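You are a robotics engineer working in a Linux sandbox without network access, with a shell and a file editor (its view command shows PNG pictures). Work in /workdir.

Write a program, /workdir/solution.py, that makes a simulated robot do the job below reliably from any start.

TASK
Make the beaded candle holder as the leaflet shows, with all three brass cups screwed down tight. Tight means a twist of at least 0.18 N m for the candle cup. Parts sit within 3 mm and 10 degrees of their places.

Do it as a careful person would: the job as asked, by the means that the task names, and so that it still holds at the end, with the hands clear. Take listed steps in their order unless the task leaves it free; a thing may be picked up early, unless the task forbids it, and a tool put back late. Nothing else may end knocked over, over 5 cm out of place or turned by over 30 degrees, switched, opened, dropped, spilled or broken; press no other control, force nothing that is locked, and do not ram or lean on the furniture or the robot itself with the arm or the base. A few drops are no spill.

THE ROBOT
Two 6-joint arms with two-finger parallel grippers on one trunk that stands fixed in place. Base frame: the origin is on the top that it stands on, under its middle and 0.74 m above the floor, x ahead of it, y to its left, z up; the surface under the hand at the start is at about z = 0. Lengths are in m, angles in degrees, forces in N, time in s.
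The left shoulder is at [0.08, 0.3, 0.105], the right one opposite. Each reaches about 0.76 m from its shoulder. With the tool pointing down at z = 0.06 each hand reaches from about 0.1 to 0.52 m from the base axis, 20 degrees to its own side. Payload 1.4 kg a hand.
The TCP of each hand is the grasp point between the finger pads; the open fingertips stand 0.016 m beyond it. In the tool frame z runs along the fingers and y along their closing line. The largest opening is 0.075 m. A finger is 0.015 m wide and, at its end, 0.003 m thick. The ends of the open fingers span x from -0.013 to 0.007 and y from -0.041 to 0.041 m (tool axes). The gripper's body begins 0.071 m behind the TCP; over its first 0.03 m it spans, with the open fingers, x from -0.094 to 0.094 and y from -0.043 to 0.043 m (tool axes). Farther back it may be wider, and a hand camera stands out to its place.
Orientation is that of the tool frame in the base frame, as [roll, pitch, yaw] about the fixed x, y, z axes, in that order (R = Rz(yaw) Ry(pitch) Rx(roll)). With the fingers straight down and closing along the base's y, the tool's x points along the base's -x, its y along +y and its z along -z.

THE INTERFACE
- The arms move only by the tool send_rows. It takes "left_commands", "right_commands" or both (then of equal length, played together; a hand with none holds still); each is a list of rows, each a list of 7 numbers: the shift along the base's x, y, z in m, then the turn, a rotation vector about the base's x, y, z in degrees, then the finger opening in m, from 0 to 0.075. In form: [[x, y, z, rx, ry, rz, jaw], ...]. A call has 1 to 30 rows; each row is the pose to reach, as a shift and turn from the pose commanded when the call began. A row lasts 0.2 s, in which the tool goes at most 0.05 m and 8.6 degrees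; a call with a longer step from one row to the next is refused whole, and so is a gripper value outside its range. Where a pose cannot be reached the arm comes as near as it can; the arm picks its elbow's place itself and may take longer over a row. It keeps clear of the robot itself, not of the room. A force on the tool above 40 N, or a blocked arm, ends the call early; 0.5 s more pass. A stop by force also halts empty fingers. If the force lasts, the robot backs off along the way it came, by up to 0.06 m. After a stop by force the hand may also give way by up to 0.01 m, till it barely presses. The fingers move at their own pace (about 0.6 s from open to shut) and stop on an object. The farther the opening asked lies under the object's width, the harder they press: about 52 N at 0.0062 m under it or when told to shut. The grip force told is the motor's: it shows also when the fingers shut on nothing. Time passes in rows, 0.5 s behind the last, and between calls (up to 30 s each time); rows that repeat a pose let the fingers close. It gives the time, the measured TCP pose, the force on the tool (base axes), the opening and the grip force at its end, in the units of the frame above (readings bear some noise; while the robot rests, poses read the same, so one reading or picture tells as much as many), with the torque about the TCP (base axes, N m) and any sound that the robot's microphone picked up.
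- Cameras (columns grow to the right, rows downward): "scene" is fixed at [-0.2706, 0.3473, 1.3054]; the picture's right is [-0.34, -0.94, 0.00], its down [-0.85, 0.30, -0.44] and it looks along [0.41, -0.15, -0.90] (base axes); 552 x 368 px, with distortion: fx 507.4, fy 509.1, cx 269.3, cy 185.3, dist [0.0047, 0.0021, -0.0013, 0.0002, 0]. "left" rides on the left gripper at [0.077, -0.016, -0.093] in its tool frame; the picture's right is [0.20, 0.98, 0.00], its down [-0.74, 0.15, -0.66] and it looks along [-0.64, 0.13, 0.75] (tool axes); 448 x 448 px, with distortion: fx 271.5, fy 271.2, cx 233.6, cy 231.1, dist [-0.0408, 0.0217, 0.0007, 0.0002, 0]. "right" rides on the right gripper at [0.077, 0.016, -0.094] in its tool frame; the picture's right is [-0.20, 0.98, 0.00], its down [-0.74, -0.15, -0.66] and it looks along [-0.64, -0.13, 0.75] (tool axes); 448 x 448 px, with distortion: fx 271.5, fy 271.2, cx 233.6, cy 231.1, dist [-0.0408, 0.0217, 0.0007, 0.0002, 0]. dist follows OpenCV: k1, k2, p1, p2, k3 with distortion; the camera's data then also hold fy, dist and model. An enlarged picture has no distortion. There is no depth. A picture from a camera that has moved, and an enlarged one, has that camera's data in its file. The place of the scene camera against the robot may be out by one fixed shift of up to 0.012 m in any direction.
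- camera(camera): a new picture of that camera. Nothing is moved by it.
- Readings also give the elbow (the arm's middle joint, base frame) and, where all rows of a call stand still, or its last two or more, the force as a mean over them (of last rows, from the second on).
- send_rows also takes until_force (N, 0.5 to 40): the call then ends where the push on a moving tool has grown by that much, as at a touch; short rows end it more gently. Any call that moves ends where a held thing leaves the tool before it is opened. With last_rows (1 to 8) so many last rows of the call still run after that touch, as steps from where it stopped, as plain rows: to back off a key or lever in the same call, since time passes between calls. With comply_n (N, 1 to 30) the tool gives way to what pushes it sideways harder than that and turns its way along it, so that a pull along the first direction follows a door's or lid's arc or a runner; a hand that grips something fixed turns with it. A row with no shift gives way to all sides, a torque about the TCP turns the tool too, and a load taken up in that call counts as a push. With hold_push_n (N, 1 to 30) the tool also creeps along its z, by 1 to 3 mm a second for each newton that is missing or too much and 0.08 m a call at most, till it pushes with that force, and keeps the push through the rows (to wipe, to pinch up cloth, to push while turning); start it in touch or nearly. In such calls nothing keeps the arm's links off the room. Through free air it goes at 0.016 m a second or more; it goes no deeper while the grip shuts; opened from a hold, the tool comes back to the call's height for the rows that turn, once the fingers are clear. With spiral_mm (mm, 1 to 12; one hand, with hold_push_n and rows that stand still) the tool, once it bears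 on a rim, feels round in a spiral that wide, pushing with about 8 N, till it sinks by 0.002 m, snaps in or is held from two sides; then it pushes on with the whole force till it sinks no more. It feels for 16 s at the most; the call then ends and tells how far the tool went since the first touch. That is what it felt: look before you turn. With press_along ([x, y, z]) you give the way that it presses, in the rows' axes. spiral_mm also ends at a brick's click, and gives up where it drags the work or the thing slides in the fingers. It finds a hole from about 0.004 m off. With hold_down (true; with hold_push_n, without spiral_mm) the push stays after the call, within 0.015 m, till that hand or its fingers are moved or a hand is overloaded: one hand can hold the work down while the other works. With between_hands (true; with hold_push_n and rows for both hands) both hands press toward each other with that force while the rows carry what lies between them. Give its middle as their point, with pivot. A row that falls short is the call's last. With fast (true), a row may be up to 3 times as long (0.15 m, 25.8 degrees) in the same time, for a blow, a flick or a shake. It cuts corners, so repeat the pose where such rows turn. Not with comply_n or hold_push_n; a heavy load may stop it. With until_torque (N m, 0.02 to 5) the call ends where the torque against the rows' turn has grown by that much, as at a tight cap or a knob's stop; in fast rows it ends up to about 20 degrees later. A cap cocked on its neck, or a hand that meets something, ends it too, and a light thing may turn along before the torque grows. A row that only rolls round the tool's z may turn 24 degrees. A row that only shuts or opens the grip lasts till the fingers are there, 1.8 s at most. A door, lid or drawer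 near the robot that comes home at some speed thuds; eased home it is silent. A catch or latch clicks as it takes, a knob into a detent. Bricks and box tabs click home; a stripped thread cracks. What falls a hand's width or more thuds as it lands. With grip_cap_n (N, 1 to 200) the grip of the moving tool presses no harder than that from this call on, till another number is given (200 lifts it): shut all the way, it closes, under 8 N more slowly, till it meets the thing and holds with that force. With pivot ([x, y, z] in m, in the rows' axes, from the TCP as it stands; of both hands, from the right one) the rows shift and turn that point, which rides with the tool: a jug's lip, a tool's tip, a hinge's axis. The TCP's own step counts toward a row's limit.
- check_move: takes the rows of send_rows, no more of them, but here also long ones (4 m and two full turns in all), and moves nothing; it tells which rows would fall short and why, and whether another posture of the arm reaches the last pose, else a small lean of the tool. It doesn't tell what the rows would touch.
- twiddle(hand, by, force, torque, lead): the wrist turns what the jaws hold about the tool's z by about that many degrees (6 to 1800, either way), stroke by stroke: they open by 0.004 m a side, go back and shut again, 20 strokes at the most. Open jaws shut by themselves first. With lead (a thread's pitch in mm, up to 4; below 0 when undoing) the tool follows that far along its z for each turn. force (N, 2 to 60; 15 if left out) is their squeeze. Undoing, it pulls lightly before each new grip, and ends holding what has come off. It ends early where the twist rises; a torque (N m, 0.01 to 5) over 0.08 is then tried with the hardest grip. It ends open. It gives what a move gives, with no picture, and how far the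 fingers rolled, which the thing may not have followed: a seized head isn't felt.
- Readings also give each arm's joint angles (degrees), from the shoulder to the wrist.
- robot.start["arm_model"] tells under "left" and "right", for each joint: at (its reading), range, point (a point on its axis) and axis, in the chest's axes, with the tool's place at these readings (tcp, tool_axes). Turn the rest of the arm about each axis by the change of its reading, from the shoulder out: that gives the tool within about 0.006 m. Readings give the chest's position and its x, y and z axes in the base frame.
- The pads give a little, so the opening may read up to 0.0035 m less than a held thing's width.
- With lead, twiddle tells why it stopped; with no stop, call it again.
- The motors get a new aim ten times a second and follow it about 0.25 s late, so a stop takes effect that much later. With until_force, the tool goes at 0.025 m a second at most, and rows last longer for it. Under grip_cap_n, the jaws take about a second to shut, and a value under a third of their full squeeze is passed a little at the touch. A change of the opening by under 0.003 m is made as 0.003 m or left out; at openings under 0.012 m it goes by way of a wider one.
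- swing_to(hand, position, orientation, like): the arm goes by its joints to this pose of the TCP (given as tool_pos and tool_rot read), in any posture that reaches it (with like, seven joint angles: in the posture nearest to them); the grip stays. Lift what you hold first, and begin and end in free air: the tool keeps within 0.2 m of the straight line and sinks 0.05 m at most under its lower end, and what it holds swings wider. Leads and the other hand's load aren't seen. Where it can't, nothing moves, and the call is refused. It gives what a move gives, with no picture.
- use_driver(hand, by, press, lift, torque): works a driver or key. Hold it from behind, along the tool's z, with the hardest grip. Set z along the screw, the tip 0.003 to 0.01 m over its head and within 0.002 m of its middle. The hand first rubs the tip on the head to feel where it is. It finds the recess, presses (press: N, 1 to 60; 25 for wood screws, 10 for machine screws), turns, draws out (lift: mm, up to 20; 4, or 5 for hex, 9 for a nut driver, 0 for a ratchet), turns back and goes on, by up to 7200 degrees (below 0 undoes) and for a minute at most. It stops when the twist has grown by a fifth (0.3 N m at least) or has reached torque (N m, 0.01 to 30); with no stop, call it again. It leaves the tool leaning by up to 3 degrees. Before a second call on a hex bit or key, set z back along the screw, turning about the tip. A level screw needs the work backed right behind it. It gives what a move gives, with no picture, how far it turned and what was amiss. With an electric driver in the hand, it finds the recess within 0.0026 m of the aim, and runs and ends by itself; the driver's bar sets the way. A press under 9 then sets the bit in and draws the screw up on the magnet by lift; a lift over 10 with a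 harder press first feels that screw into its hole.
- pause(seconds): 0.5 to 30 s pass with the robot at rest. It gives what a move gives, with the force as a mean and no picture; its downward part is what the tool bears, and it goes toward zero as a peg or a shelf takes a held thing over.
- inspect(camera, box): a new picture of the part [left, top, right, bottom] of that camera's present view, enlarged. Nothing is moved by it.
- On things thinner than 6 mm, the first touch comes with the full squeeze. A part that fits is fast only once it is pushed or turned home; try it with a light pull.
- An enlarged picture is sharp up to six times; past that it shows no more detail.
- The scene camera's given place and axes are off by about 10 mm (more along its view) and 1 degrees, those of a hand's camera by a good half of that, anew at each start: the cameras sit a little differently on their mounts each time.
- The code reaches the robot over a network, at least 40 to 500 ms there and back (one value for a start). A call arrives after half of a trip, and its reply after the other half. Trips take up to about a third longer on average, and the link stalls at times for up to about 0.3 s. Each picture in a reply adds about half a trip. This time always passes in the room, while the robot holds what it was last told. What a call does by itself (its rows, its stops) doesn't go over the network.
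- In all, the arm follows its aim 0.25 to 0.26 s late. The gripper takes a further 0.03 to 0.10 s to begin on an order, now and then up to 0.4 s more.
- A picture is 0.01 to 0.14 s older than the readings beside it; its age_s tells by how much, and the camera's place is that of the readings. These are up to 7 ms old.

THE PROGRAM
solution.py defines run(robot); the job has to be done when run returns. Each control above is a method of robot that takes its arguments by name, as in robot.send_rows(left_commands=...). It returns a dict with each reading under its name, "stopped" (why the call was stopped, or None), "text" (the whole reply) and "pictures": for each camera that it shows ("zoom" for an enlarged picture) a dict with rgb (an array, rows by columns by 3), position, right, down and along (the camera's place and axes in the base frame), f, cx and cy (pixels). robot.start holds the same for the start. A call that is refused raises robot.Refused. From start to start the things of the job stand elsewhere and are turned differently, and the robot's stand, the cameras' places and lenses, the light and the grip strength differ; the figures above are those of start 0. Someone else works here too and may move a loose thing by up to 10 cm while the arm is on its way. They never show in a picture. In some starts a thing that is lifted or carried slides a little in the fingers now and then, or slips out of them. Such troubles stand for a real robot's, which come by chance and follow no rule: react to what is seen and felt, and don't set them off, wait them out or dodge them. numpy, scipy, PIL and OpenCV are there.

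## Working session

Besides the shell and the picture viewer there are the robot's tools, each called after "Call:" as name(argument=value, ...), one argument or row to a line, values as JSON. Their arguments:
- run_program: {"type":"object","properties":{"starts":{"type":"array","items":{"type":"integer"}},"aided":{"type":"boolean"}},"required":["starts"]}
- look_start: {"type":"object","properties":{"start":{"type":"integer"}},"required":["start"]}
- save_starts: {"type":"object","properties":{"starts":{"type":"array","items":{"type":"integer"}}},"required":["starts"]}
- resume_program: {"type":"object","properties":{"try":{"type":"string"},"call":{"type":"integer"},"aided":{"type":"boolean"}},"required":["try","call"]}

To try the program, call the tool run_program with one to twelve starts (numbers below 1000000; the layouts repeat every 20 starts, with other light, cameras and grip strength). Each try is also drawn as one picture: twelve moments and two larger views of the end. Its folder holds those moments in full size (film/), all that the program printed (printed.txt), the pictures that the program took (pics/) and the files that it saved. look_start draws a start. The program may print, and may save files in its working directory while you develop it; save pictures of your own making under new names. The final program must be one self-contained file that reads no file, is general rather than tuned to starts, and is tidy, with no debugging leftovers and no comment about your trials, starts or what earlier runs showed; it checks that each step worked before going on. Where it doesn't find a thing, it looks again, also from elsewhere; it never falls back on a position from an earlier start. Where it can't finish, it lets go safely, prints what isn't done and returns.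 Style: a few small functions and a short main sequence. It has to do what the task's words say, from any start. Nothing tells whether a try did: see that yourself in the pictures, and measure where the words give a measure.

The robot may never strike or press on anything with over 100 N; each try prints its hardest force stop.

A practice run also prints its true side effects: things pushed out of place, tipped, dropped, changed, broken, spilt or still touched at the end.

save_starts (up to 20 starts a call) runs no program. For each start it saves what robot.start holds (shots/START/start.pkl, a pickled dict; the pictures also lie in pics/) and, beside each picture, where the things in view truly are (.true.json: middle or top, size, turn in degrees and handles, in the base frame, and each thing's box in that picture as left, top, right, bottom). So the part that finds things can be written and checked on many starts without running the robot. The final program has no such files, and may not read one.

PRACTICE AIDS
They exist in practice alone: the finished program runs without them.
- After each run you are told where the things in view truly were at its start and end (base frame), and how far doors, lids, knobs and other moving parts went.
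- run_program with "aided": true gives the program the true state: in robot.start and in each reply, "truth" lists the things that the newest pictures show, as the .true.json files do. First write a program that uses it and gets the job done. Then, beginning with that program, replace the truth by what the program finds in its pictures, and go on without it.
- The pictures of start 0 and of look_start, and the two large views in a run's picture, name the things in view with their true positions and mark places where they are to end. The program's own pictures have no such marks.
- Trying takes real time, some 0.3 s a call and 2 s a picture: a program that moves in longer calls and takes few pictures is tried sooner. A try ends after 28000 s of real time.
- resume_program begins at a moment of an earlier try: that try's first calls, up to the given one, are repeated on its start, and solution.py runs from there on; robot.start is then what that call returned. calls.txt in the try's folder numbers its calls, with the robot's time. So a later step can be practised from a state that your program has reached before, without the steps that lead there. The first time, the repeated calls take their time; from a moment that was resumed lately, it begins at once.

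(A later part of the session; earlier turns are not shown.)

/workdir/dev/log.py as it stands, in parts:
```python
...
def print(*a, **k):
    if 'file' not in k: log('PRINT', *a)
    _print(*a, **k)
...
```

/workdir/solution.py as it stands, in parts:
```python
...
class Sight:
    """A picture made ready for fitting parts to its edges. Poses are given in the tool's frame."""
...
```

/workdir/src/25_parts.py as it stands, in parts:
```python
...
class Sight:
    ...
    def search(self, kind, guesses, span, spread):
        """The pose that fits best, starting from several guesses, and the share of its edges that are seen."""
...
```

```bash
cd /workdir; python dev/ends.py 069; grep -n "PRINT" -B14 -A6 runs/069_start383/log.txt | cut -c1-190 | head -90
```

```text
68-158   slide 70.05 120.08
69-159   lower [-0.1 -0.1 0.2] [2.1 3.0 2.2] 
70-160   lower [-0.1 -0.2 -0.1] [4.0 3.7 2.0] 
71-161   lower [0.3 -0.3 0.3] [2.5 2.3 1.0] 
72-162   lower [0.3 0.0 0.6] [1.3 1.3 0.1] 
73-167   site [-0.1 1.2 -1.3] [-0.3 -0.0 -0.0] 210 105 0.70
74-167   rods 46 67 0.73
75-168   find large bead [-0.8 -1.7 4.4] 0.54 0.66
76-170   site [-1.1 -4.0 2.0] [-0.5 -0.1 -0.2] 218 103 0.76
77-170   rods 43 62 0.74
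78-171   find large bead [1.3 2.4 0.8] 0.44 0.64
79-173   site [-0.6 0.5 2.7] [-0.8 0.1 -0.3] 237 142 0.52
80-173   rods 42 67 0.68
81-174   find large bead [1.8 0.4 -2.2] 1.86 0.64
82:174 PRINT Trouble: the large bead is not in its place
83-223   foot [353.8 135.7 0.0] 0.0134 [356.0 136.0 0.0]
84-223   site [-2.3 -1.2 1.3] [-0.4 0.8 -0.6] 1281 945 0.47
85-223   rods 205 279 0.75
86-223   foot [353.0 134.5 0.0] -0.59
87-226   site [2.4 -0.5 1.0] [-0.2 0.1 0.1] 162 135 0.42
88-226   rods 49 58 0.87
--
362-692    step 0.31 13.86 [0.2 -0.4 0.6] 0.0252
363-693    step 0.34 10.43 [-1.1 -0.2 -0.4] 0.0252
364-694    step 0.37 7.50 [0.4 -1.7 0.8] 0.0252
365-694   twists 0.0500 [12.0 17.0 22.0 42.0 31.0 34.0 37.0]
366-699   site [3.7 -0.7 1.3] [-0.7 0.3 -0.8] 685 459 0.52
367-699   rods 0 3 0.80
368-700   find candle cup [-0.6 -0.7 0.1] 1.98 0.86
369-700 SEEN candle cup 1 [-0.6 -0.7 0.1]
370-700 STEP candle cup 2
371-703   find candle cup [3.1 -6.7 1.7] 2.13 0.87
372-706   find candle cup [1.3 0.1 1.1] 2.20 0.87
373-706 pick candle cup left [206.3 131.4 18.3] 41.60 1.11 38.27 20.44
374-709   lower [-1.3 -0.5 1.5] [-1.2 0.8 2.8] 
375-712   load [5.5 -1.3 16.2] [-0.2 -1.3 0.0] 2.38 0.88 0.0261
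376:713 PRINT Trouble: the arm was stopped on its way: stopped in row 3 (left hand): the held thing left the tool; the commanded pose is now the measured one
377-763   foot [353.0 134.5 0.0] -0.59 [356.0 136.0 -0.6]
378-763   site [-1.5 -1.2 1.1] [-0.1 0.3 -0.2] 2668 1686 0.52
379-763   rods 2 10 0.64
380-763   foot [354.2 134.6 0.0] -0.83
381-766   site [1.2 -1.3 1.9] [-0.3 0.7 -0.5] 284 178 0.49
382-766   rods 1 3 0.87
```

View /workdir/pics/t.png

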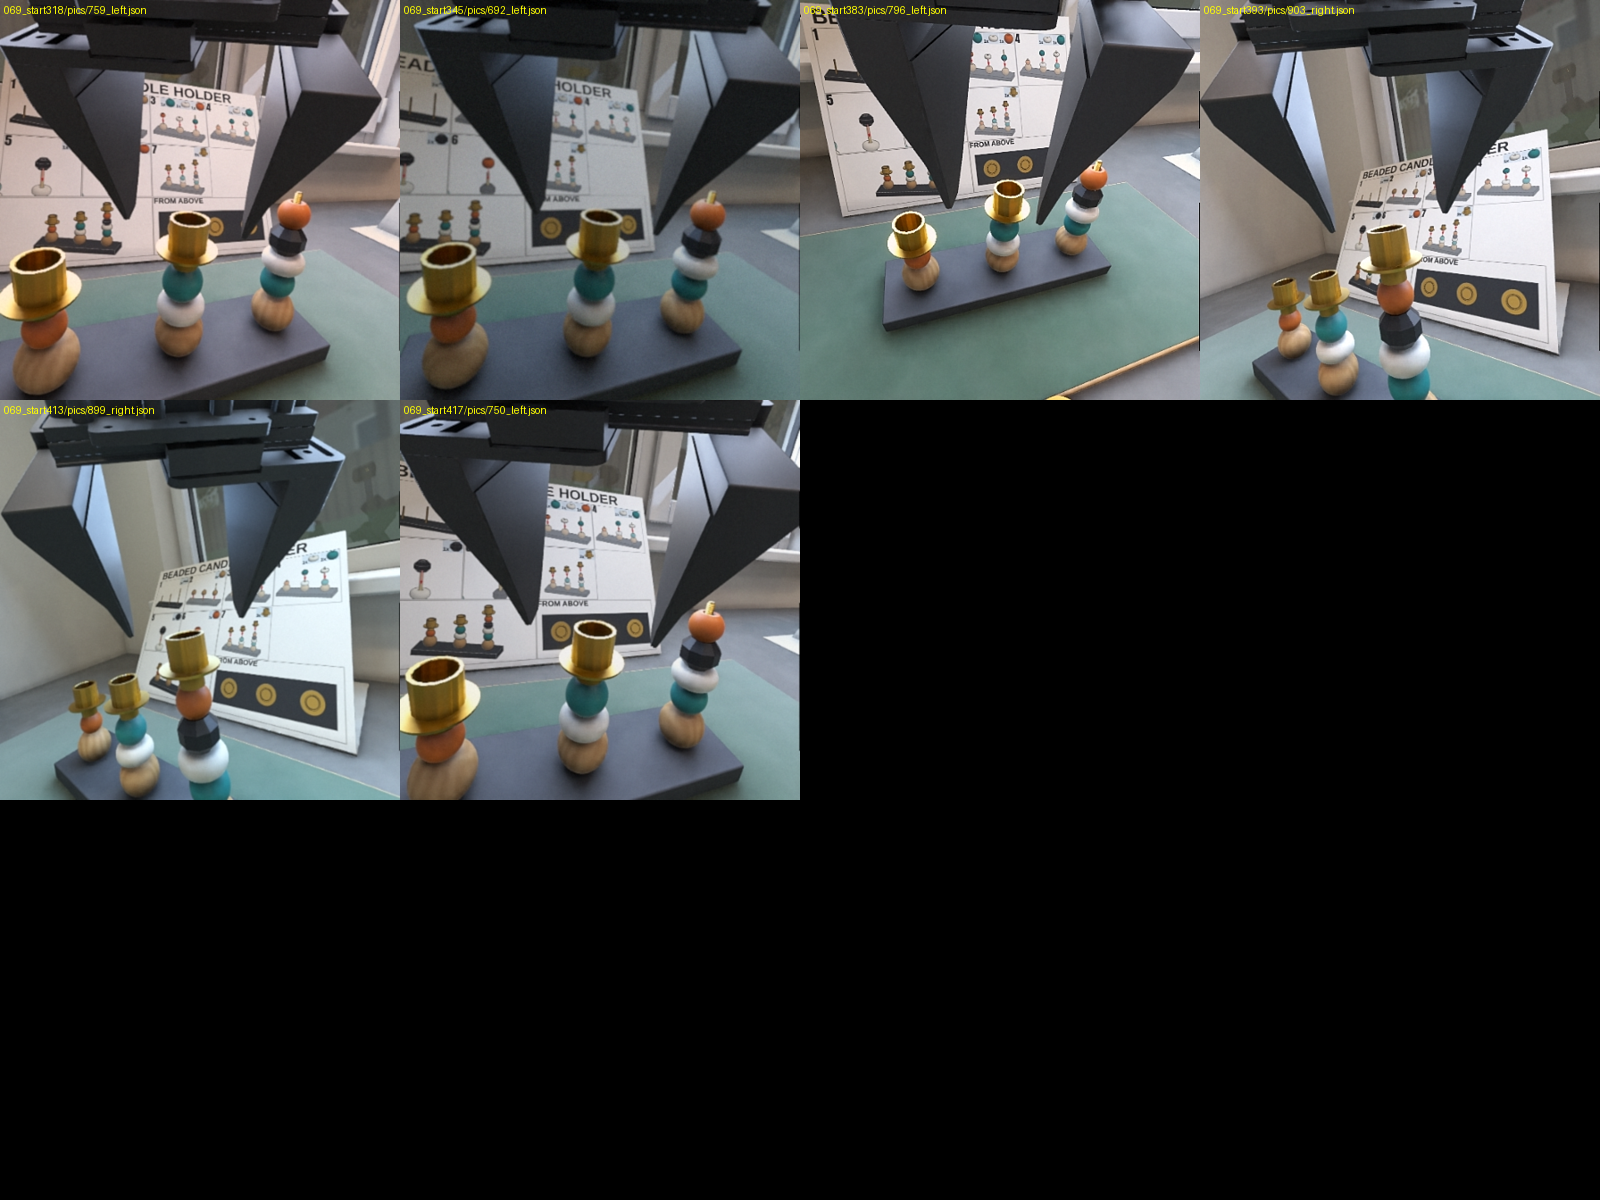

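```bash
cd /workdir; python dev/strip.py; cmp solution.py dev/final_v8.py && echo same; python -m py_compile solution.py; grep -n "pickle\|open(\|log(" solution.py
```

```text
1788 lines
big calibrate 28
undefined set()
same
899:    def in_the_open(self, place):
977:    red, green, blue = np.moveaxis(np.log(view.colours() + 8), -1, 0)
1037:    found = [entry for entry in sorted(found, key=lambda entry: -entry[0]) if bench.in_the_open(entry[2])]
```

Call:
run_program(
  starts=[500,501,502,503,504,505,506,507,508,509],
)

```text
start 500: the program ran to its end; ended at 1621 s after 799 calls; force stops 0; side effects: none; picture: runs/070_start500/film.png
truly, at the start (base frame, m): large bead middle [0.399, -0.076, 0.029], turned 160.0 degrees; small bead middle [0.143, 0.377, 0.011], turned 54.0 degrees; large bead middle [0.237, 0.54, 0.017], turned -95.0 degrees; disc bead middle [0.381, 0.068, 0.02], turned -86.0 degrees; round bead middle [0.232, 0.053, 0.025], turned -120.0 degrees; large bead middle [0.114, -0.025, 0.017], turned 179.0 degrees; round bead middle [0.153, 0.03, 0.013], turned -104.0 degrees; disc bead middle [0.267, 0.385, 0.02], turned 167.0 degrees; faceted bead middle [0.197, 0.408, 0.024], turned 139.0 degrees; small bead middle [0.199, -0.166, 0.011], turned -147.0 degrees; candle cup middle [0.157, 0.198, 0.019], turned 54.0 degrees; candle cup middle [0.395, 0.36, 0.03], turned -18.0 degrees; candle cup middle [0.139, -0.104, 0.018], turned -100.0 degrees; slate foot middle [0.305, 0.185, 0.086], turned -90.0 degrees; candle holder leaflet middle [0.565, 0.222, 0.133], turned -93.0 degrees; candle board middle [0.305, 0.185, 0.006], turned -90.0 degrees
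truly, at the end (base frame, m): large bead middle [0.305, 0.185, 0.048], turned -164.0 degrees; small bead middle [0.306, 0.095, 0.141], turned -65.0 degrees; large bead middle [0.305, 0.275, 0.048], turned -152.0 degrees; disc bead middle [0.306, 0.095, 0.099], turned -120.0 degrees; round bead middle [0.306, 0.095, 0.078], turned -87.0 degrees; large bead middle [0.306, 0.094, 0.048], turned 96.0 degrees; round bead middle [0.305, 0.185, 0.094], turned -99.0 degrees; disc bead middle [0.307, 0.185, 0.073], turned 119.0 degrees; faceted bead middle [0.306, 0.095, 0.119], turned 37.0 degrees; small bead middle [0.306, 0.275, 0.075], turned -80.0 degrees; candle cup middle [0.306, 0.095, 0.17], turned -68.0 degrees; candle cup middle [0.306, 0.275, 0.104], turned -55.0 degrees; candle cup middle [0.306, 0.185, 0.125], turned -56.0 degrees; polish bottle middle [0.195, -0.46, 0.041], turned -90.0 degrees; care kit leaflet middle [0.414, -0.515, 0.133], turned -90.0 degrees; oil vial middle [0.095, -0.495, 0.034], turned -90.0 degrees

start 501: the program ran to its end; ended at 1568 s after 836 calls; force stops 0; side effects: none; picture: runs/070_start501/film.png
truly, at the start (base frame, m): large bead middle [0.464, -0.117, 0.029], turned 96.0 degrees; small bead middle [0.298, 0.412, 0.023], turned -131.0 degrees; large bead middle [0.334, 0.325, 0.029], turned 81.0 degrees; disc bead middle [0.201, -0.06, 0.008], turned -71.0 degrees; round bead middle [0.209, 0.301, 0.013], turned -44.0 degrees; large bead middle [0.525, -0.112, 0.017], turned 2.0 degrees; disc bead middle [0.434, 0.409, 0.02], turned 71.0 degrees; small bead middle [0.349, -0.162, 0.023], turned -117.0 degrees; candle cup middle [0.462, 0.325, 0.03], turned 100.0 degrees; candle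 cup middle [0.23, 0.052, 0.03], turned -38.0 degrees; slate foot middle [0.355, 0.135, 0.086], turned -90.0 degrees; candle board middle [0.355, 0.135, 0.006], turned -90.0 degrees; candle holder leaflet middle [0.617, 0.144, 0.133], turned -93.0 degrees; polish bottle middle [0.245, -0.51, 0.041], turned -90.0 degrees; care kit leaflet middle [0.464, -0.565, 0.133], turned -90.0 degrees; oil vial middle [0.145, -0.545, 0.034], turned -90.0 degrees
truly, at the end (base frame, m): large bead middle [0.355, 0.225, 0.048], turned 67.0 degrees; disc bead middle [0.354, 0.044, 0.099], turned -59.0 degrees; round bead middle [0.355, 0.135, 0.094], turned -82.0 degrees; large bead middle [0.353, 0.045, 0.048], turned 14.0 degrees; round bead middle [0.354, 0.044, 0.078], turned 81.0 degrees; disc bead middle [0.354, 0.135, 0.073], turned 25.0 degrees; faceted bead middle [0.354, 0.045, 0.119], turned -130.0 degrees; small bead middle [0.354, 0.044, 0.141], turned -96.0 degrees; candle cup middle [0.355, 0.225, 0.104], turned 71.0 degrees; candle cup middle [0.354, 0.045, 0.17], turned 149.0 degrees; candle cup middle [0.355, 0.135, 0.125], turned -31.0 degrees; polish bottle middle [0.245, -0.51, 0.041], turned -90.0 degrees; oil vial middle [0.145, -0.545, 0.034], turned -90.0 degrees; care kit leaflet middle [0.464, -0.565, 0.133], turned -90.0 degrees; slate foot middle [0.355, 0.135, 0.086], turned -90.0 degrees
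Trouble: the large bead is not where it was

start 502: the program ran to its end; ended at 1808 s after 850 calls; force stops 0; side effects: none; picture: runs/070_start502/film.png
truly, at the start (base frame, m): large bead middle [0.479, -0.146, 0.029], turned 124.0 degrees; small bead middle [0.193, 0.332, 0.011], turned -54.0 degrees; large bead middle [0.435, 0.379, 0.029], turned 66.0 degrees; disc bead middle [0.215, -0.158, 0.014], turned -22.0 degrees; round bead middle [0.23, 0.258, 0.025], turned 125.0 degrees; large bead middle [0.429, 0.015, 0.029], turned -99.0 degrees; round bead middle [0.208, 0.007, 0.013], turned 17.0 degrees; disc bead middle [0.169, 0.232, 0.008], turned -23.0 degrees; small bead middle [0.301, -0.207, 0.011], turned 39.0 degrees; candle cup middle [0.242, -0.067, 0.03], turned -53.0 degrees; candle cup middle [0.208, 0.157, 0.018], turned 151.0 degrees; candle cup middle [0.403, -0.138, 0.03], turned -99.0 degrees; slate foot middle [0.355, 0.135, 0.086], turned -90.0 degrees; candle board middle [0.355, 0.135, 0.006], turned -90.0 degrees; candle holder leaflet middle [0.617, 0.137, 0.133], turned -93.0 degrees; polish bottle middle [0.245, -0.51, 0.041], turned -90.0 degrees
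truly, at the end (base frame, m): large bead middle [0.354, 0.134, 0.048], turned 162.0 degrees; large bead middle [0.356, 0.224, 0.048], turned 42.0 degrees; disc bead middle [0.354, 0.134, 0.073], turned 114.0 degrees; round bead middle [0.354, 0.044, 0.078], turned 66.0 degrees; large bead middle [0.355, 0.044, 0.048], turned -62.0 degrees; round bead middle [0.354, 0.134, 0.094], turned 6.0 degrees; disc bead middle [0.354, 0.045, 0.099], turned -149.0 degrees; faceted bead middle [0.354, 0.044, 0.119], turned 166.0 degrees; small bead middle [0.353, 0.044, 0.141], turned 65.0 degrees; candle cup middle [0.355, 0.134, 0.125], turned -40.0 degrees; candle cup middle [0.355, 0.224, 0.104], turned 146.0 degrees; candle cup middle [0.355, 0.044, 0.17], turned -120.0 degrees; polish bottle middle [0.245, -0.51, 0.041], turned -90.0 degrees; care kit leaflet middle [0.464, -0.565, 0.133], turned -90.0 degrees; slate foot middle [0.355, 0.134, 0.086], turned -90.0 degrees
Trouble: the foot is not where it was

start 503: the program ran to its end; ended at 1624 s after 751 calls; force stops 0; side effects: none; picture: runs/070_start503/film.png
truly, at the start (base frame, m): large bead middle [0.426, -0.048, 0.029], turned -41.0 degrees; small bead middle [0.204, 0.262, 0.011], turned -14.0 degrees; large bead middle [0.436, 0.362, 0.029], turned 100.0 degrees; disc bead middle [0.245, 0.042, 0.02], turned -95.0 degrees; round bead middle [0.294, 0.425, 0.025], turned 91.0 degrees; large bead middle [0.462, -0.118, 0.029], turned -77.0 degrees; round bead middle [0.137, -0.135, 0.013], turned 41.0 degrees; disc bead middle [0.24, 0.428, 0.02], turned -34.0 degrees; faceted bead middle [0.275, 0.16, 0.024], turned -139.0 degrees; small bead middle [0.263, 0.1, 0.023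], turned -17.0 degrees; candle cup middle [0.206, 0.133, 0.018], turned 90.0 degrees; candle cup middle [0.189, -0.084, 0.018], turned 166.0 degrees; candle cup middle [0.463, 0.231, 0.03], turned -7.0 degrees; slate foot middle [0.355, 0.135, 0.086], turned -90.0 degrees; candle board middle [0.355, 0.135, 0.006], turned -90.0 degrees; candle holder leaflet middle [0.614, 0.125, 0.133], turned -90.0 degrees
truly, at the end (base frame, m): large bead middle [0.354, 0.134, 0.048], turned -18.0 degrees; small bead middle [0.354, 0.044, 0.141], turned -78.0 degrees; large bead middle [0.354, 0.224, 0.048], turned 76.0 degrees; disc bead middle [0.354, 0.134, 0.073], turned -66.0 degrees; round bead middle [0.354, 0.134, 0.094], turned 32.0 degrees; large bead middle [0.355, 0.043, 0.048], turned -54.0 degrees; round bead middle [0.355, 0.043, 0.078], turned 51.0 degrees; disc bead middle [0.354, 0.044, 0.099], turned -122.0 degrees; faceted bead middle [0.354, 0.044, 0.119], turned -169.0 degrees; candle cup middle [0.355, 0.224, 0.104], turned 100.0 degrees; candle cup middle [0.355, 0.134, 0.125], turned -168.0 degrees; candle cup middle [0.355, 0.044, 0.17], turned -32.0 degrees; polish bottle middle [0.245, -0.51, 0.041], turned -90.0 degrees; oil vial middle [0.145, -0.545, 0.034], turned -90.0 degrees; care kit leaflet middle [0.464, -0.565, 0.133], turned -90.0 degrees; slate foot middle [0.355, 0.134, 0.086], turned -90.0 degrees

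start 504: the program ran to its end; ended at 1669 s after 891 calls; force stops 0; side effects: none; picture: runs/070_start504/film.png
truly, at the start (base frame, m): large bead middle [0.194, -0.063, 0.017], turned -128.0 degrees; small bead middle [0.449, 0.27, 0.023], turned -137.0 degrees; large bead middle [0.338, 0.524, 0.018], turned 43.0 degrees; disc bead middle [0.261, 0.222, 0.02], turned 133.0 degrees; round bead middle [0.171, 0.275, 0.013], turned 72.0 degrees; large bead middle [0.357, -0.226, 0.017], turned -143.0 degrees; round bead middle [0.2, -0.196, 0.013], turned -85.0 degrees; disc bead middle [0.238, 0.476, 0.008], turned -31.0 degrees; faceted bead middle [0.341, 0.393, 0.024], turned 162.0 degrees; small bead middle [0.374, -0.025, 0.023], turned 78.0 degrees; candle cup middle [0.412, 0.414, 0.03], turned 77.0 degrees; candle cup middle [0.249, 0.307, 0.03], turned 15.0 degrees; candle cup middle [0.207, 0.051, 0.02], turned 158.0 degrees; slate foot middle [0.355, 0.135, 0.086], turned -90.0 degrees; candle board middle [0.355, 0.135, 0.006], turned -90.0 degrees; candle holder leaflet middle [0.613, 0.093, 0.133], turned -86.0 degrees
truly, at the end (base frame, m): large bead middle [0.352, 0.044, 0.048], turned -140.0 degrees; large bead middle [0.356, 0.223, 0.048], turned -69.0 degrees; disc bead middle [0.352, 0.044, 0.099], turned 104.0 degrees; round bead middle [0.353, 0.134, 0.094], turned 22.0 degrees; large bead middle [0.353, 0.134, 0.048], turned -98.0 degrees; round bead middle [0.353, 0.044, 0.078], turned -81.0 degrees; disc bead middle [0.354, 0.134, 0.073], turned -101.0 degrees; faceted bead middle [0.352, 0.045, 0.119], turned 99.0 degrees; small bead middle [0.352, 0.044, 0.141], turned 27.0 degrees; candle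 cup middle [0.355, 0.224, 0.104], turned 24.0 degrees; candle cup middle [0.353, 0.044, 0.17], turned -84.0 degrees; candle cup middle [0.354, 0.134, 0.125], turned -67.0 degrees; polish bottle middle [0.245, -0.51, 0.041], turned -90.0 degrees; care kit leaflet middle [0.464, -0.565, 0.133], turned -90.0 degrees; slate foot middle [0.354, 0.134, 0.086], turned -91.0 degrees
Trouble: the large bead is not where it was
Trouble: the round bead is not where it was

start 505: the program ran to its end; ended at 1572 s after 829 calls; force stops 0; side effects: none; picture: runs/070_start505/film.png
truly, at the start (base frame, m): large bead middle [0.405, -0.046, 0.029], turned -61.0 degrees; small bead middle [0.254, 0.084, 0.023], turned 144.0 degrees; disc bead middle [0.375, -0.168, 0.02], turned 120.0 degrees; round bead middle [0.44, 0.493, 0.013], turned -70.0 degrees; large bead middle [0.193, -0.071, 0.017], turned 99.0 degrees; round bead middle [0.457, -0.164, 0.025], turned -79.0 degrees; disc bead middle [0.438, 0.258, 0.02], turned -107.0 degrees; faceted bead middle [0.212, 0.138, 0.015], turned -31.0 degrees; small bead middle [0.439, -0.229, 0.011], turned 54.0 degrees; candle cup middle [0.29, 0.323, 0.03], turned 53.0 degrees; candle cup middle [0.182, 0.387, 0.018], turned -115.0 degrees; slate foot middle [0.355, 0.135, 0.086], turned -90.0 degrees; candle board middle [0.355, 0.135, 0.006], turned -90.0 degrees; candle holder leaflet middle [0.615, 0.167, 0.133], turned -90.0 degrees; polish bottle middle [0.245, -0.51, 0.041], turned -90.0 degrees; care kit leaflet middle [0.464, -0.565, 0.133], turned -90.0 degrees
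truly, at the end (base frame, m): large bead middle [0.354, 0.225, 0.048], turned -31.0 degrees; small bead middle [0.355, 0.224, 0.075], turned -179.0 degrees; large bead middle [0.353, 0.045, 0.048], turned -136.0 degrees; round bead middle [0.354, 0.134, 0.094], turned -132.0 degrees; large bead middle [0.354, 0.134, 0.048], turned 149.0 degrees; round bead middle [0.354, 0.045, 0.078], turned -43.0 degrees; disc bead middle [0.353, 0.044, 0.099], turned -51.0 degrees; faceted bead middle [0.353, 0.044, 0.119], turned -141.0 degrees; small bead middle [0.353, 0.044, 0.141], turned 95.0 degrees; candle cup middle [0.355, 0.224, 0.104], turned 6.0 degrees; candle cup middle [0.354, 0.044, 0.17], turned -154.0 degrees; candle cup middle [0.354, 0.134, 0.125], turned -69.0 degrees; polish bottle middle [0.245, -0.51, 0.041], turned -90.0 degrees; oil vial middle [0.145, -0.545, 0.034], turned -90.0 degrees; care kit leaflet middle [0.464, -0.565, 0.133], turned -90.0 degrees

start 506: the program ran to its end; ended at 1470 s after 772 calls; force stops 0; side effects: none; picture: runs/070_start506/film.png
truly, at the start (base frame, m): large bead middle [0.231, -0.008, 0.029], turned 60.0 degrees; small bead middle [0.154, 0.565, 0.011], turned -131.0 degrees; large bead middle [0.333, 0.44, 0.029], turned 177.0 degrees; disc bead middle [0.316, -0.122, 0.008], turned -58.0 degrees; round bead middle [0.139, 0.138, 0.013], turned -8.0 degrees; large bead middle [0.504, -0.167, 0.017], turned -5.0 degrees; round bead middle [0.194, 0.101, 0.025], turned 68.0 degrees; disc bead middle [0.335, 0.577, 0.008], turned -179.0 degrees; faceted bead middle [0.15, 0.419, 0.012], turned -134.0 degrees; small bead middle [0.234, 0.17, 0.023], turned -112.0 degrees;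 candle cup middle [0.394, 0.35, 0.03], turned -146.0 degrees; candle cup middle [0.306, 0.026, 0.03], turned -152.0 degrees; candle cup middle [0.396, 0.064, 0.03], turned 24.0 degrees; slate foot middle [0.305, 0.235, 0.086], turned -90.0 degrees; candle board middle [0.305, 0.235, 0.006], turned -90.0 degrees; polish bottle middle [0.195, -0.41, 0.041], turned -90.0 degrees
truly, at the end (base frame, m): large bead middle [0.304, 0.235, 0.048], turned 93.0 degrees; large bead middle [0.304, 0.324, 0.048], turned 152.0 degrees; disc bead middle [0.304, 0.235, 0.073], turned -15.0 degrees; round bead middle [0.304, 0.234, 0.094], turned 10.0 degrees; large bead middle [0.304, 0.144, 0.048], turned 89.0 degrees; round bead middle [0.303, 0.145, 0.078], turned 91.0 degrees; disc bead middle [0.303, 0.145, 0.099], turned 98.0 degrees; faceted bead middle [0.304, 0.145, 0.119], turned -167.0 degrees; small bead middle [0.304, 0.144, 0.141], turned -143.0 degrees; candle cup middle [0.305, 0.325, 0.104], turned -134.0 degrees; candle cup middle [0.304, 0.235, 0.125], turned -141.0 degrees; candle cup middle [0.304, 0.145, 0.17], turned -18.0 degrees; polish bottle middle [0.195, -0.41, 0.041], turned -90.0 degrees; care kit leaflet middle [0.414, -0.465, 0.133], turned -90.0 degrees; oil vial middle [0.095, -0.445, 0.034], turned -90.0 degrees; slate foot middle [0.304, 0.235, 0.086], turned -90.0 degrees

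start 507: the program ran to its end; ended at 1689 s after 786 calls; force stops 0; side effects: none; picture: runs/070_start507/film.png
truly, at the start (base frame, m): large bead middle [0.312, -0.078, 0.029], turned 108.0 degrees; small bead middle [0.147, 0.387, 0.011], turned -116.0 degrees; large bead middle [0.207, 0.496, 0.017], turned 168.0 degrees; disc bead middle [0.166, -0.032, 0.015], turned -90.0 degrees; round bead middle [0.194, 0.049, 0.025], turned -39.0 degrees; large bead middle [0.16, -0.196, 0.017], turned 103.0 degrees; round bead middle [0.377, -0.19, 0.013], turned 135.0 degrees; disc bead middle [0.185, 0.122, 0.02], turned 51.0 degrees; faceted bead middle [0.156, 0.233, 0.012], turned 13.0 degrees; small bead middle [0.394, -0.033, 0.023], turned -11.0 degrees; candle cup middle [0.24, 0.314, 0.03], turned 70.0 degrees; candle cup middle [0.126, 0.029, 0.018], turned -127.0 degrees; candle cup middle [0.226, -0.065, 0.03], turned 9.0 degrees; slate foot middle [0.305, 0.135, 0.086], turned -90.0 degrees; candle board middle [0.305, 0.135, 0.006], turned -90.0 degrees; candle holder leaflet middle [0.572, 0.076, 0.133], turned -93.0 degrees
truly, at the end (base frame, m): large bead middle [0.306, 0.134, 0.048], turned 129.0 degrees; small bead middle [0.306, 0.045, 0.141], turned 129.0 degrees; large bead middle [0.307, 0.225, 0.048], turned 103.0 degrees; disc bead middle [0.306, 0.044, 0.099], turned 154.0 degrees; round bead middle [0.305, 0.045, 0.078], turned -39.0 degrees; large bead middle [0.305, 0.044, 0.048], turned 148.0 degrees; round bead middle [0.305, 0.135, 0.094], turned 117.0 degrees; disc bead middle [0.305, 0.135, 0.073], turned 31.0 degrees; faceted bead middle [0.306, 0.045, 0.119], turned -42.0 degrees; candle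 cup middle [0.307, 0.225, 0.104], turned 10.0 degrees; candle cup middle [0.305, 0.045, 0.17], turned -125.0 degrees; candle cup middle [0.306, 0.135, 0.125], turned 14.0 degrees; polish bottle middle [0.195, -0.51, 0.041], turned -90.0 degrees; care kit leaflet middle [0.414, -0.565, 0.133], turned -90.0 degrees; oil vial middle [0.095, -0.545, 0.034], turned -90.0 degrees; slate foot middle [0.306, 0.135, 0.086], turned -91.0 degrees

start 508: the program ran to its end; ended at 1989 s after 880 calls; force stops 0; side effects: none; picture: runs/070_start508/film.png
truly, at the start (base frame, m): large bead middle [0.478, -0.088, 0.017], turned -72.0 degrees; small bead middle [0.423, 0.367, 0.023], turned 82.0 degrees; large bead middle [0.317, 0.527, 0.017], turned 140.0 degrees; disc bead middle [0.274, -0.121, 0.02], turned -87.0 degrees; round bead middle [0.232, 0.464, 0.025], turned -83.0 degrees; large bead middle [0.436, -0.155, 0.017], turned -47.0 degrees; round bead middle [0.267, 0.02, 0.025], turned 85.0 degrees; disc bead middle [0.165, 0.533, 0.008], turned -76.0 degrees; small bead middle [0.308, -0.169, 0.011], turned -65.0 degrees; candle cup middle [0.159, 0.271, 0.021], turned -79.0 degrees; candle cup middle [0.118, 0.44, 0.018], turned -107.0 degrees; slate foot middle [0.305, 0.185, 0.086], turned -90.0 degrees; candle holder leaflet middle [0.572, 0.251, 0.133], turned -88.0 degrees; candle board middle [0.305, 0.185, 0.006], turned -90.0 degrees; care kit leaflet middle [0.414, -0.515, 0.133], turned -90.0 degrees; polish bottle middle [0.195, -0.46, 0.041], turned -90.0 degrees
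truly, at the end (base frame, m): large bead middle [0.306, 0.184, 0.048], turned -58.0 degrees; small bead middle [0.306, 0.273, 0.075], turned 61.0 degrees; large bead middle [0.306, 0.273, 0.048], turned 89.0 degrees; disc bead middle [0.305, 0.184, 0.073], turned -40.0 degrees; round bead middle [0.305, 0.183, 0.094], turned -148.0 degrees; large bead middle [0.304, 0.094, 0.048], turned -11.0 degrees; round bead middle [0.305, 0.095, 0.078], turned 78.0 degrees; disc bead middle [0.305, 0.094, 0.099], turned 178.0 degrees; faceted bead middle [0.304, 0.094, 0.119], turned 25.0 degrees; small bead middle [0.304, 0.094, 0.141], turned -43.0 degrees; candle cup middle [0.305, 0.094, 0.17], turned 118.0 degrees; candle cup middle [0.306, 0.274, 0.104], turned 122.0 degrees; candle cup middle [0.305, 0.184, 0.125], turned 46.0 degrees; polish bottle middle [0.195, -0.46, 0.041], turned -90.0 degrees; care kit leaflet middle [0.414, -0.515, 0.133], turned -90.0 degrees; oil vial middle [0.095, -0.495, 0.034], turned -90.0 degrees
Trouble: the small bead is not where it was

start 509: the program ran to its end; ended at 2109 s after 882 calls; force stops 0; side effects: none; picture: runs/070_start509/film.png
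truly, at the start (base frame, m): large bead middle [0.309, -0.176, 0.029], turned 0.0 degrees; small bead middle [0.45, 0.283, 0.023], turned 44.0 degrees; large bead middle [0.359, 0.469, 0.017], turned 12.0 degrees; disc bead middle [0.263, 0.117, 0.02], turned 64.0 degrees; round bead middle [0.197, 0.262, 0.013], turned 83.0 degrees; large bead middle [0.507, -0.288, 0.017], turned -76.0 degrees; round bead middle [0.277, -0.033, 0.025], turned -106.0 degrees; disc bead middle [0.403, 0.353, 0.015], turned 27.0 degrees; faceted bead middle [0.255, 0.332, 0.024], turned -17.0 degrees; small bead middle [0.166, -0.104, 0.011], turned -105.0 degrees; candle cup middle [0.27, 0.392, 0.018], turned 10.0 degrees; candle cup middle [0.177, -0.215, 0.018], turned 55.0 degrees; candle cup middle [0.377, -0.139, 0.03], turned -146.0 degrees; slate foot middle [0.355, 0.035, 0.086], turned -90.0 degrees; candle board middle [0.355, 0.035, 0.006], turned -90.0 degrees; candle holder leaflet middle [0.615, 0.02, 0.133], turned -89.0 degrees
truly, at the end (base frame, m): large bead middle [0.356, 0.034, 0.048], turned 15.0 degrees; large bead middle [0.356, 0.124, 0.048], turned -49.0 degrees; disc bead middle [0.355, 0.034, 0.073], turned 52.0 degrees; round bead middle [0.355, 0.034, 0.094], turned 41.0 degrees; large bead middle [0.356, -0.055, 0.048], turned -35.0 degrees; round bead middle [0.354, -0.056, 0.078], turned -122.0 degrees; disc bead middle [0.355, -0.056, 0.099], turned -101.0 degrees; faceted bead middle [0.354, -0.055, 0.119], turned -117.0 degrees; small bead middle [0.354, -0.056, 0.141], turned -130.0 degrees; candle cup middle [0.355, 0.125, 0.104], turned -103.0 degrees; candle cup middle [0.355, -0.055, 0.17], turned 63.0 degrees; candle cup middle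 [0.355, 0.035, 0.125], turned -132.0 degrees; polish bottle middle [0.245, -0.61, 0.041], turned -90.0 degrees; slate foot middle [0.355, 0.035, 0.086], turned -90.0 degrees; candle board middle [0.355, 0.035, 0.006], turned -90.0 degrees; oil vial middle [0.145, -0.645, 0.034], turned -90.0 degrees
Trouble: the candle cup is not where it was
```

```bash
cd /workdir; python dev/ends.py 070; cat dev/ends.py; ls runs/070_start501 runs/070_start501/film
```

```text
"""ends.py RUN: for each try the last wide hand picture in which the short and middle stacks are in view"""
import glob,sys,json,re,numpy as np
from PIL import Image, ImageDraw
ds=sorted(glob.glob(f'/workdir/runs/{sys.argv[1]}_start*'))
W=Image.new('RGB',(400*4,400*3))
for i,d in enumerate(ds):
    lay=int(d.split('start')[1])%20
    T=json.load(open(glob.glob(f'/workdir/shots/{lay}/pics/*scene.true.json')[0])); T=T if isinstance(T,list) else T['things']
    f=[t for t in T if t['name'] in('slate foot','candle board')][0]['centre']
    fs=sorted([x for x in glob.glob(d+'/pics/*.json') if 'zoom' not in x and 'scene' not in x], key=lambda f:int(f.split('/')[-1].split('_')[0]))
    for x in fs[::-1]:
        c=json.load(open(x)); R=np.array([c['right'],c['down'],c['along']])
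        P=(np.array([[f[0],f[1]+.09,.05],[f[0],f[1]+.09,.11],[f[0],f[1],.05],[f[0],f[1],.125]])-c['position'])@R.T
        u=P[:,:2]/P[:,2:]*c['f']+[c['cx'],c['cy']]
        if (P[:,2]>0).all() and (u>10).all() and (u<438).all() and P[:,2].max()<.32: break
    im=Image.open(x[:-4]+'png').convert('RGB').rotate(180).resize((400,400)); ImageDraw.Draw(im).text((4,4),x[14:],fill=(255,255,0))
    W.paste(im,(i%4*400,i//4*400))
W.save('/workdir/pics/t.png')
runs/070_start501:
calls.txt
film
film.png
pics
printed.txt
solution.py

runs/070_start501/film:
00_0s.png
01_40s.png
02_90s.png
03_169s.png
04_268s.png
05_375s.png
06_575s.png
07_791s.png
08_977s.png
09_1145s.png
10_1413s.png
11_1568s.png
```

View /workdir/pics/t.png

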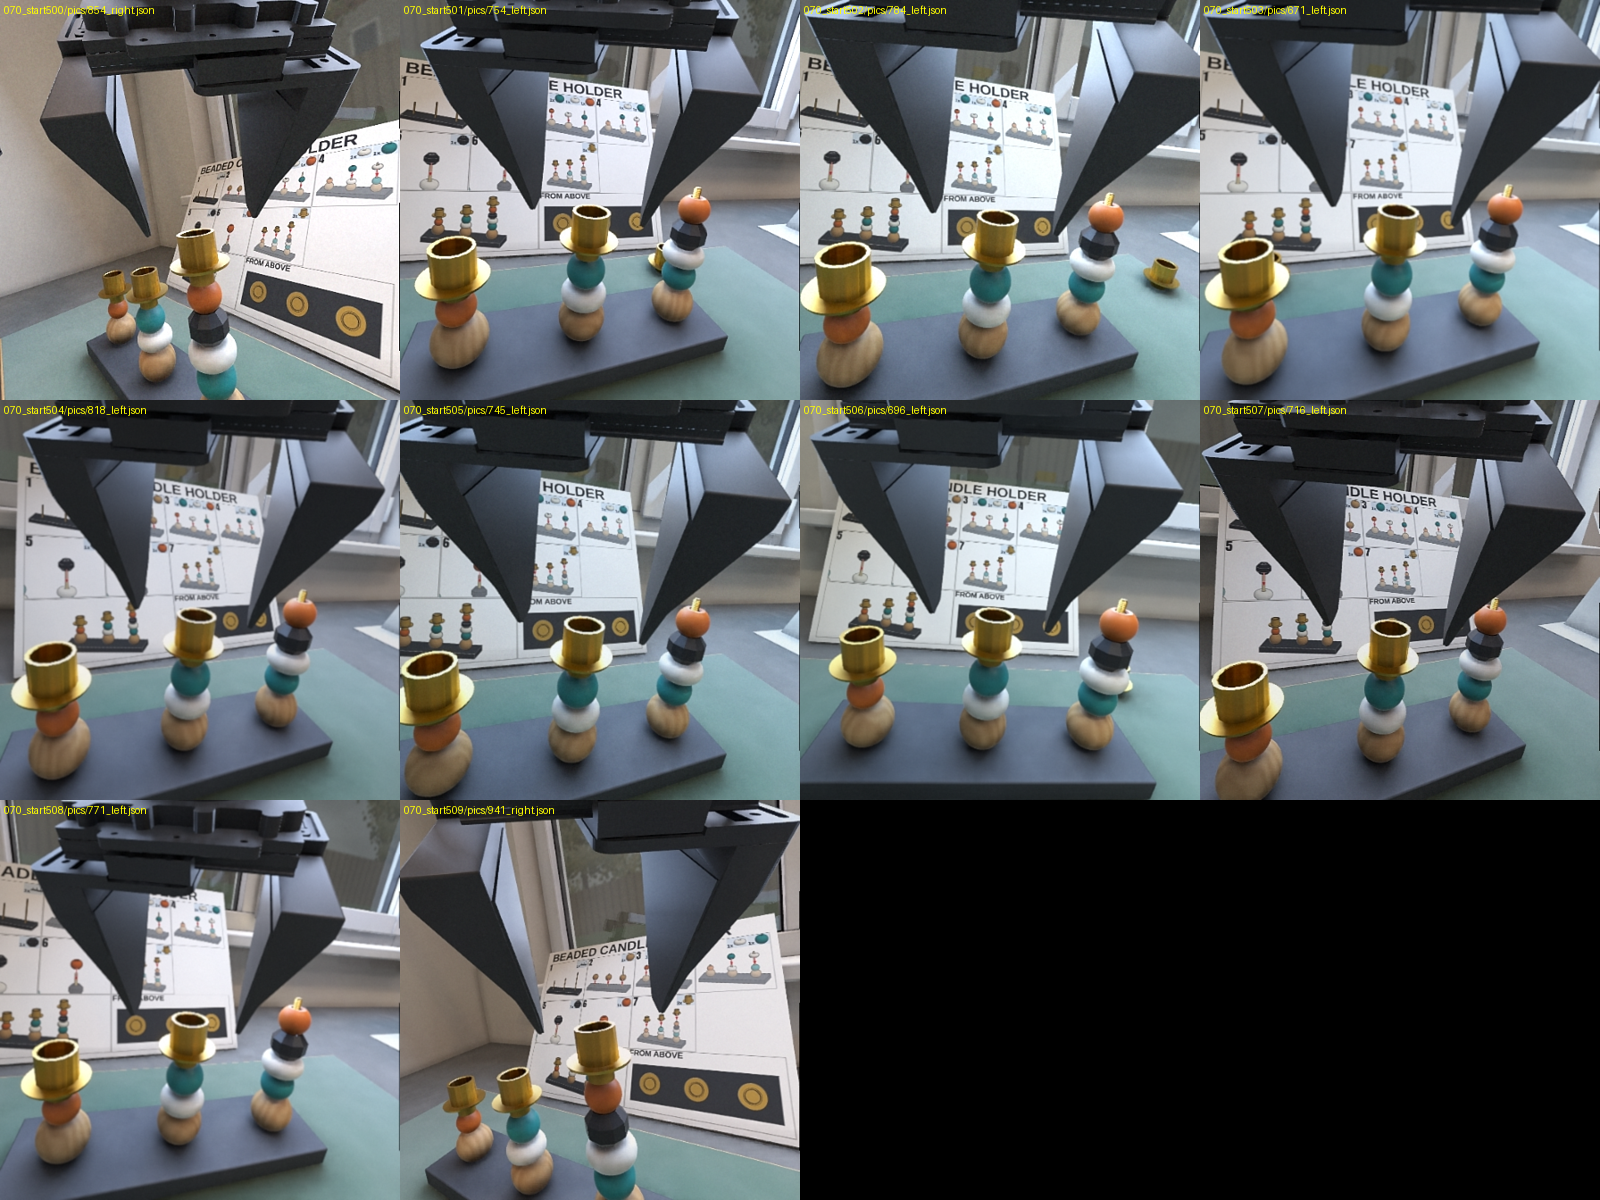

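```bash
cd /workdir; python - <<'E'
import re
L=open('runs/070_start502/calls.txt').read().split('\n')
print(len(L)); print('\n'.join(l[:160] for l in L[:3]))
# stretches of camera calls = surveys / looks round
cam=[i for i,l in enumerate(L) if re.search(r'\bcamera\b',l) and 'inspect' not in l]
G=[[cam[0]]]
for a in cam[1:]:
    if a-G[-1][-1]<=4: G[-1].append(a)
    else: G.append([a])
print([(g[0],g[-1],len(g)) for g in G if len(g)>5])
E
ls runs/070_start502/pics | grep png | sort -n | tr '\n' ' '
```

```text
851
1 2.1 s send_rows
2 4.4 s send_rows
3 6.6 s send_rows
[(5, 21, 9), (29, 48, 10), (56, 66, 6), (396, 448, 24)]
000_left.png 000_right.png 000_scene.png 008_left.png 010_left.png 013_left.png 015_left.png 018_left.png 020_left.png 023_left.png 025_left.png 028_left.png 030_zoom.png 032_zoom.png 035_zoom.png 038_left.png 040_left.png 043_left.png 045_left.png 049_right.png 051_right.png 054_right.png 056_right.png 059_right.png 061_right.png 064_zoom.png 066_zoom.png 068_zoom.png 071_right.png 073_right.png 076_right.png 078_right.png 081_right.png 083_right.png 089_zoom.png 099_zoom.png 101_left.png 102_zoom.png 107_left.png 108_zoom.png 113_zoom.png 123_left.png 124_zoom.png 129_zoom.png 138_zoom.png 141_right.png 142_zoom.png 147_right.png 148_zoom.png 151_zoom.png 163_right.png 164_zoom.png 171_zoom.png 177_zoom.png 186_zoom.png 189_right.png 190_zoom.png 194_right.png 195_zoom.png 199_zoom.png 210_right.png 211_zoom.png 216_zoom.png 222_zoom.png 225_left.png 226_zoom.png 230_left.png 231_zoom.png 236_zoom.png 244_left.png 245_zoom.png 249_zoom.png 256_zoom.png 263_zoom.png 266_left.png 267_zoom.png 271_left.png 272_zoom.png 279_zoom.png 289_left.png 290_zoom.png 294_zoom.png 301_zoom.png 303_left.png 304_zoom.png 308_left.png 309_zoom.png 314_zoom.png 324_left.png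 325_zoom.png 329_zoom.png 335_zoom.png 337_left.png 338_zoom.png 342_left.png 343_zoom.png 347_zoom.png 354_left.png 355_zoom.png 358_zoom.png 361_zoom.png 369_zoom.png 382_zoom.png 389_zoom.png 391_left.png 392_zoom.png 395_left.png 396_zoom.png 400_zoom.png 410_left.png 411_zoom.png 414_zoom.png 417_zoom.png 425_zoom.png 427_left.png 428_zoom.png 432_left.png 443_left.png 446_left.png 448_left.png 450_left.png 452_left.png 454_left.png 456_left.png 458_left.png 460_left.png 462_left.png 464_left.png 466_left.png 470_right.png 473_right.png 475_right.png 477_right.png 479_right.png 481_right.png 483_right.png 485_right.png 487_right.png 491_left.png 492_zoom.png 495_left.png 496_zoom.png 498_left.png 499_zoom.png 502_zoom.png 509_zoom.png 511_left.png 512_zoom.png 516_left.png 517_zoom.png 524_zoom.png 531_left.png 532_zoom.png 536_zoom.png 542_zoom.png 544_right.png 545_zoom.png 549_right.png 550_zoom.png 556_zoom.png 562_right.png 563_zoom.png 567_zoom.png 573_zoom.png 575_left.png 576_zoom.png 581_left.png 582_zoom.png 585_zoom.png 667_left.png 668_zoom.png 671_zoom.png 680_zoom.png 683_left.png 684_zoom.png 687_left.png 688_zoom.png 695_zoom.png 784_left.png 785_zoom.png 788_zoom.png 796_zoom.png 798_left.png 799_zoom.png 802_left.png 803_zoom.png 808_zoom.png 909_left.png 910_zoom.png 
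```

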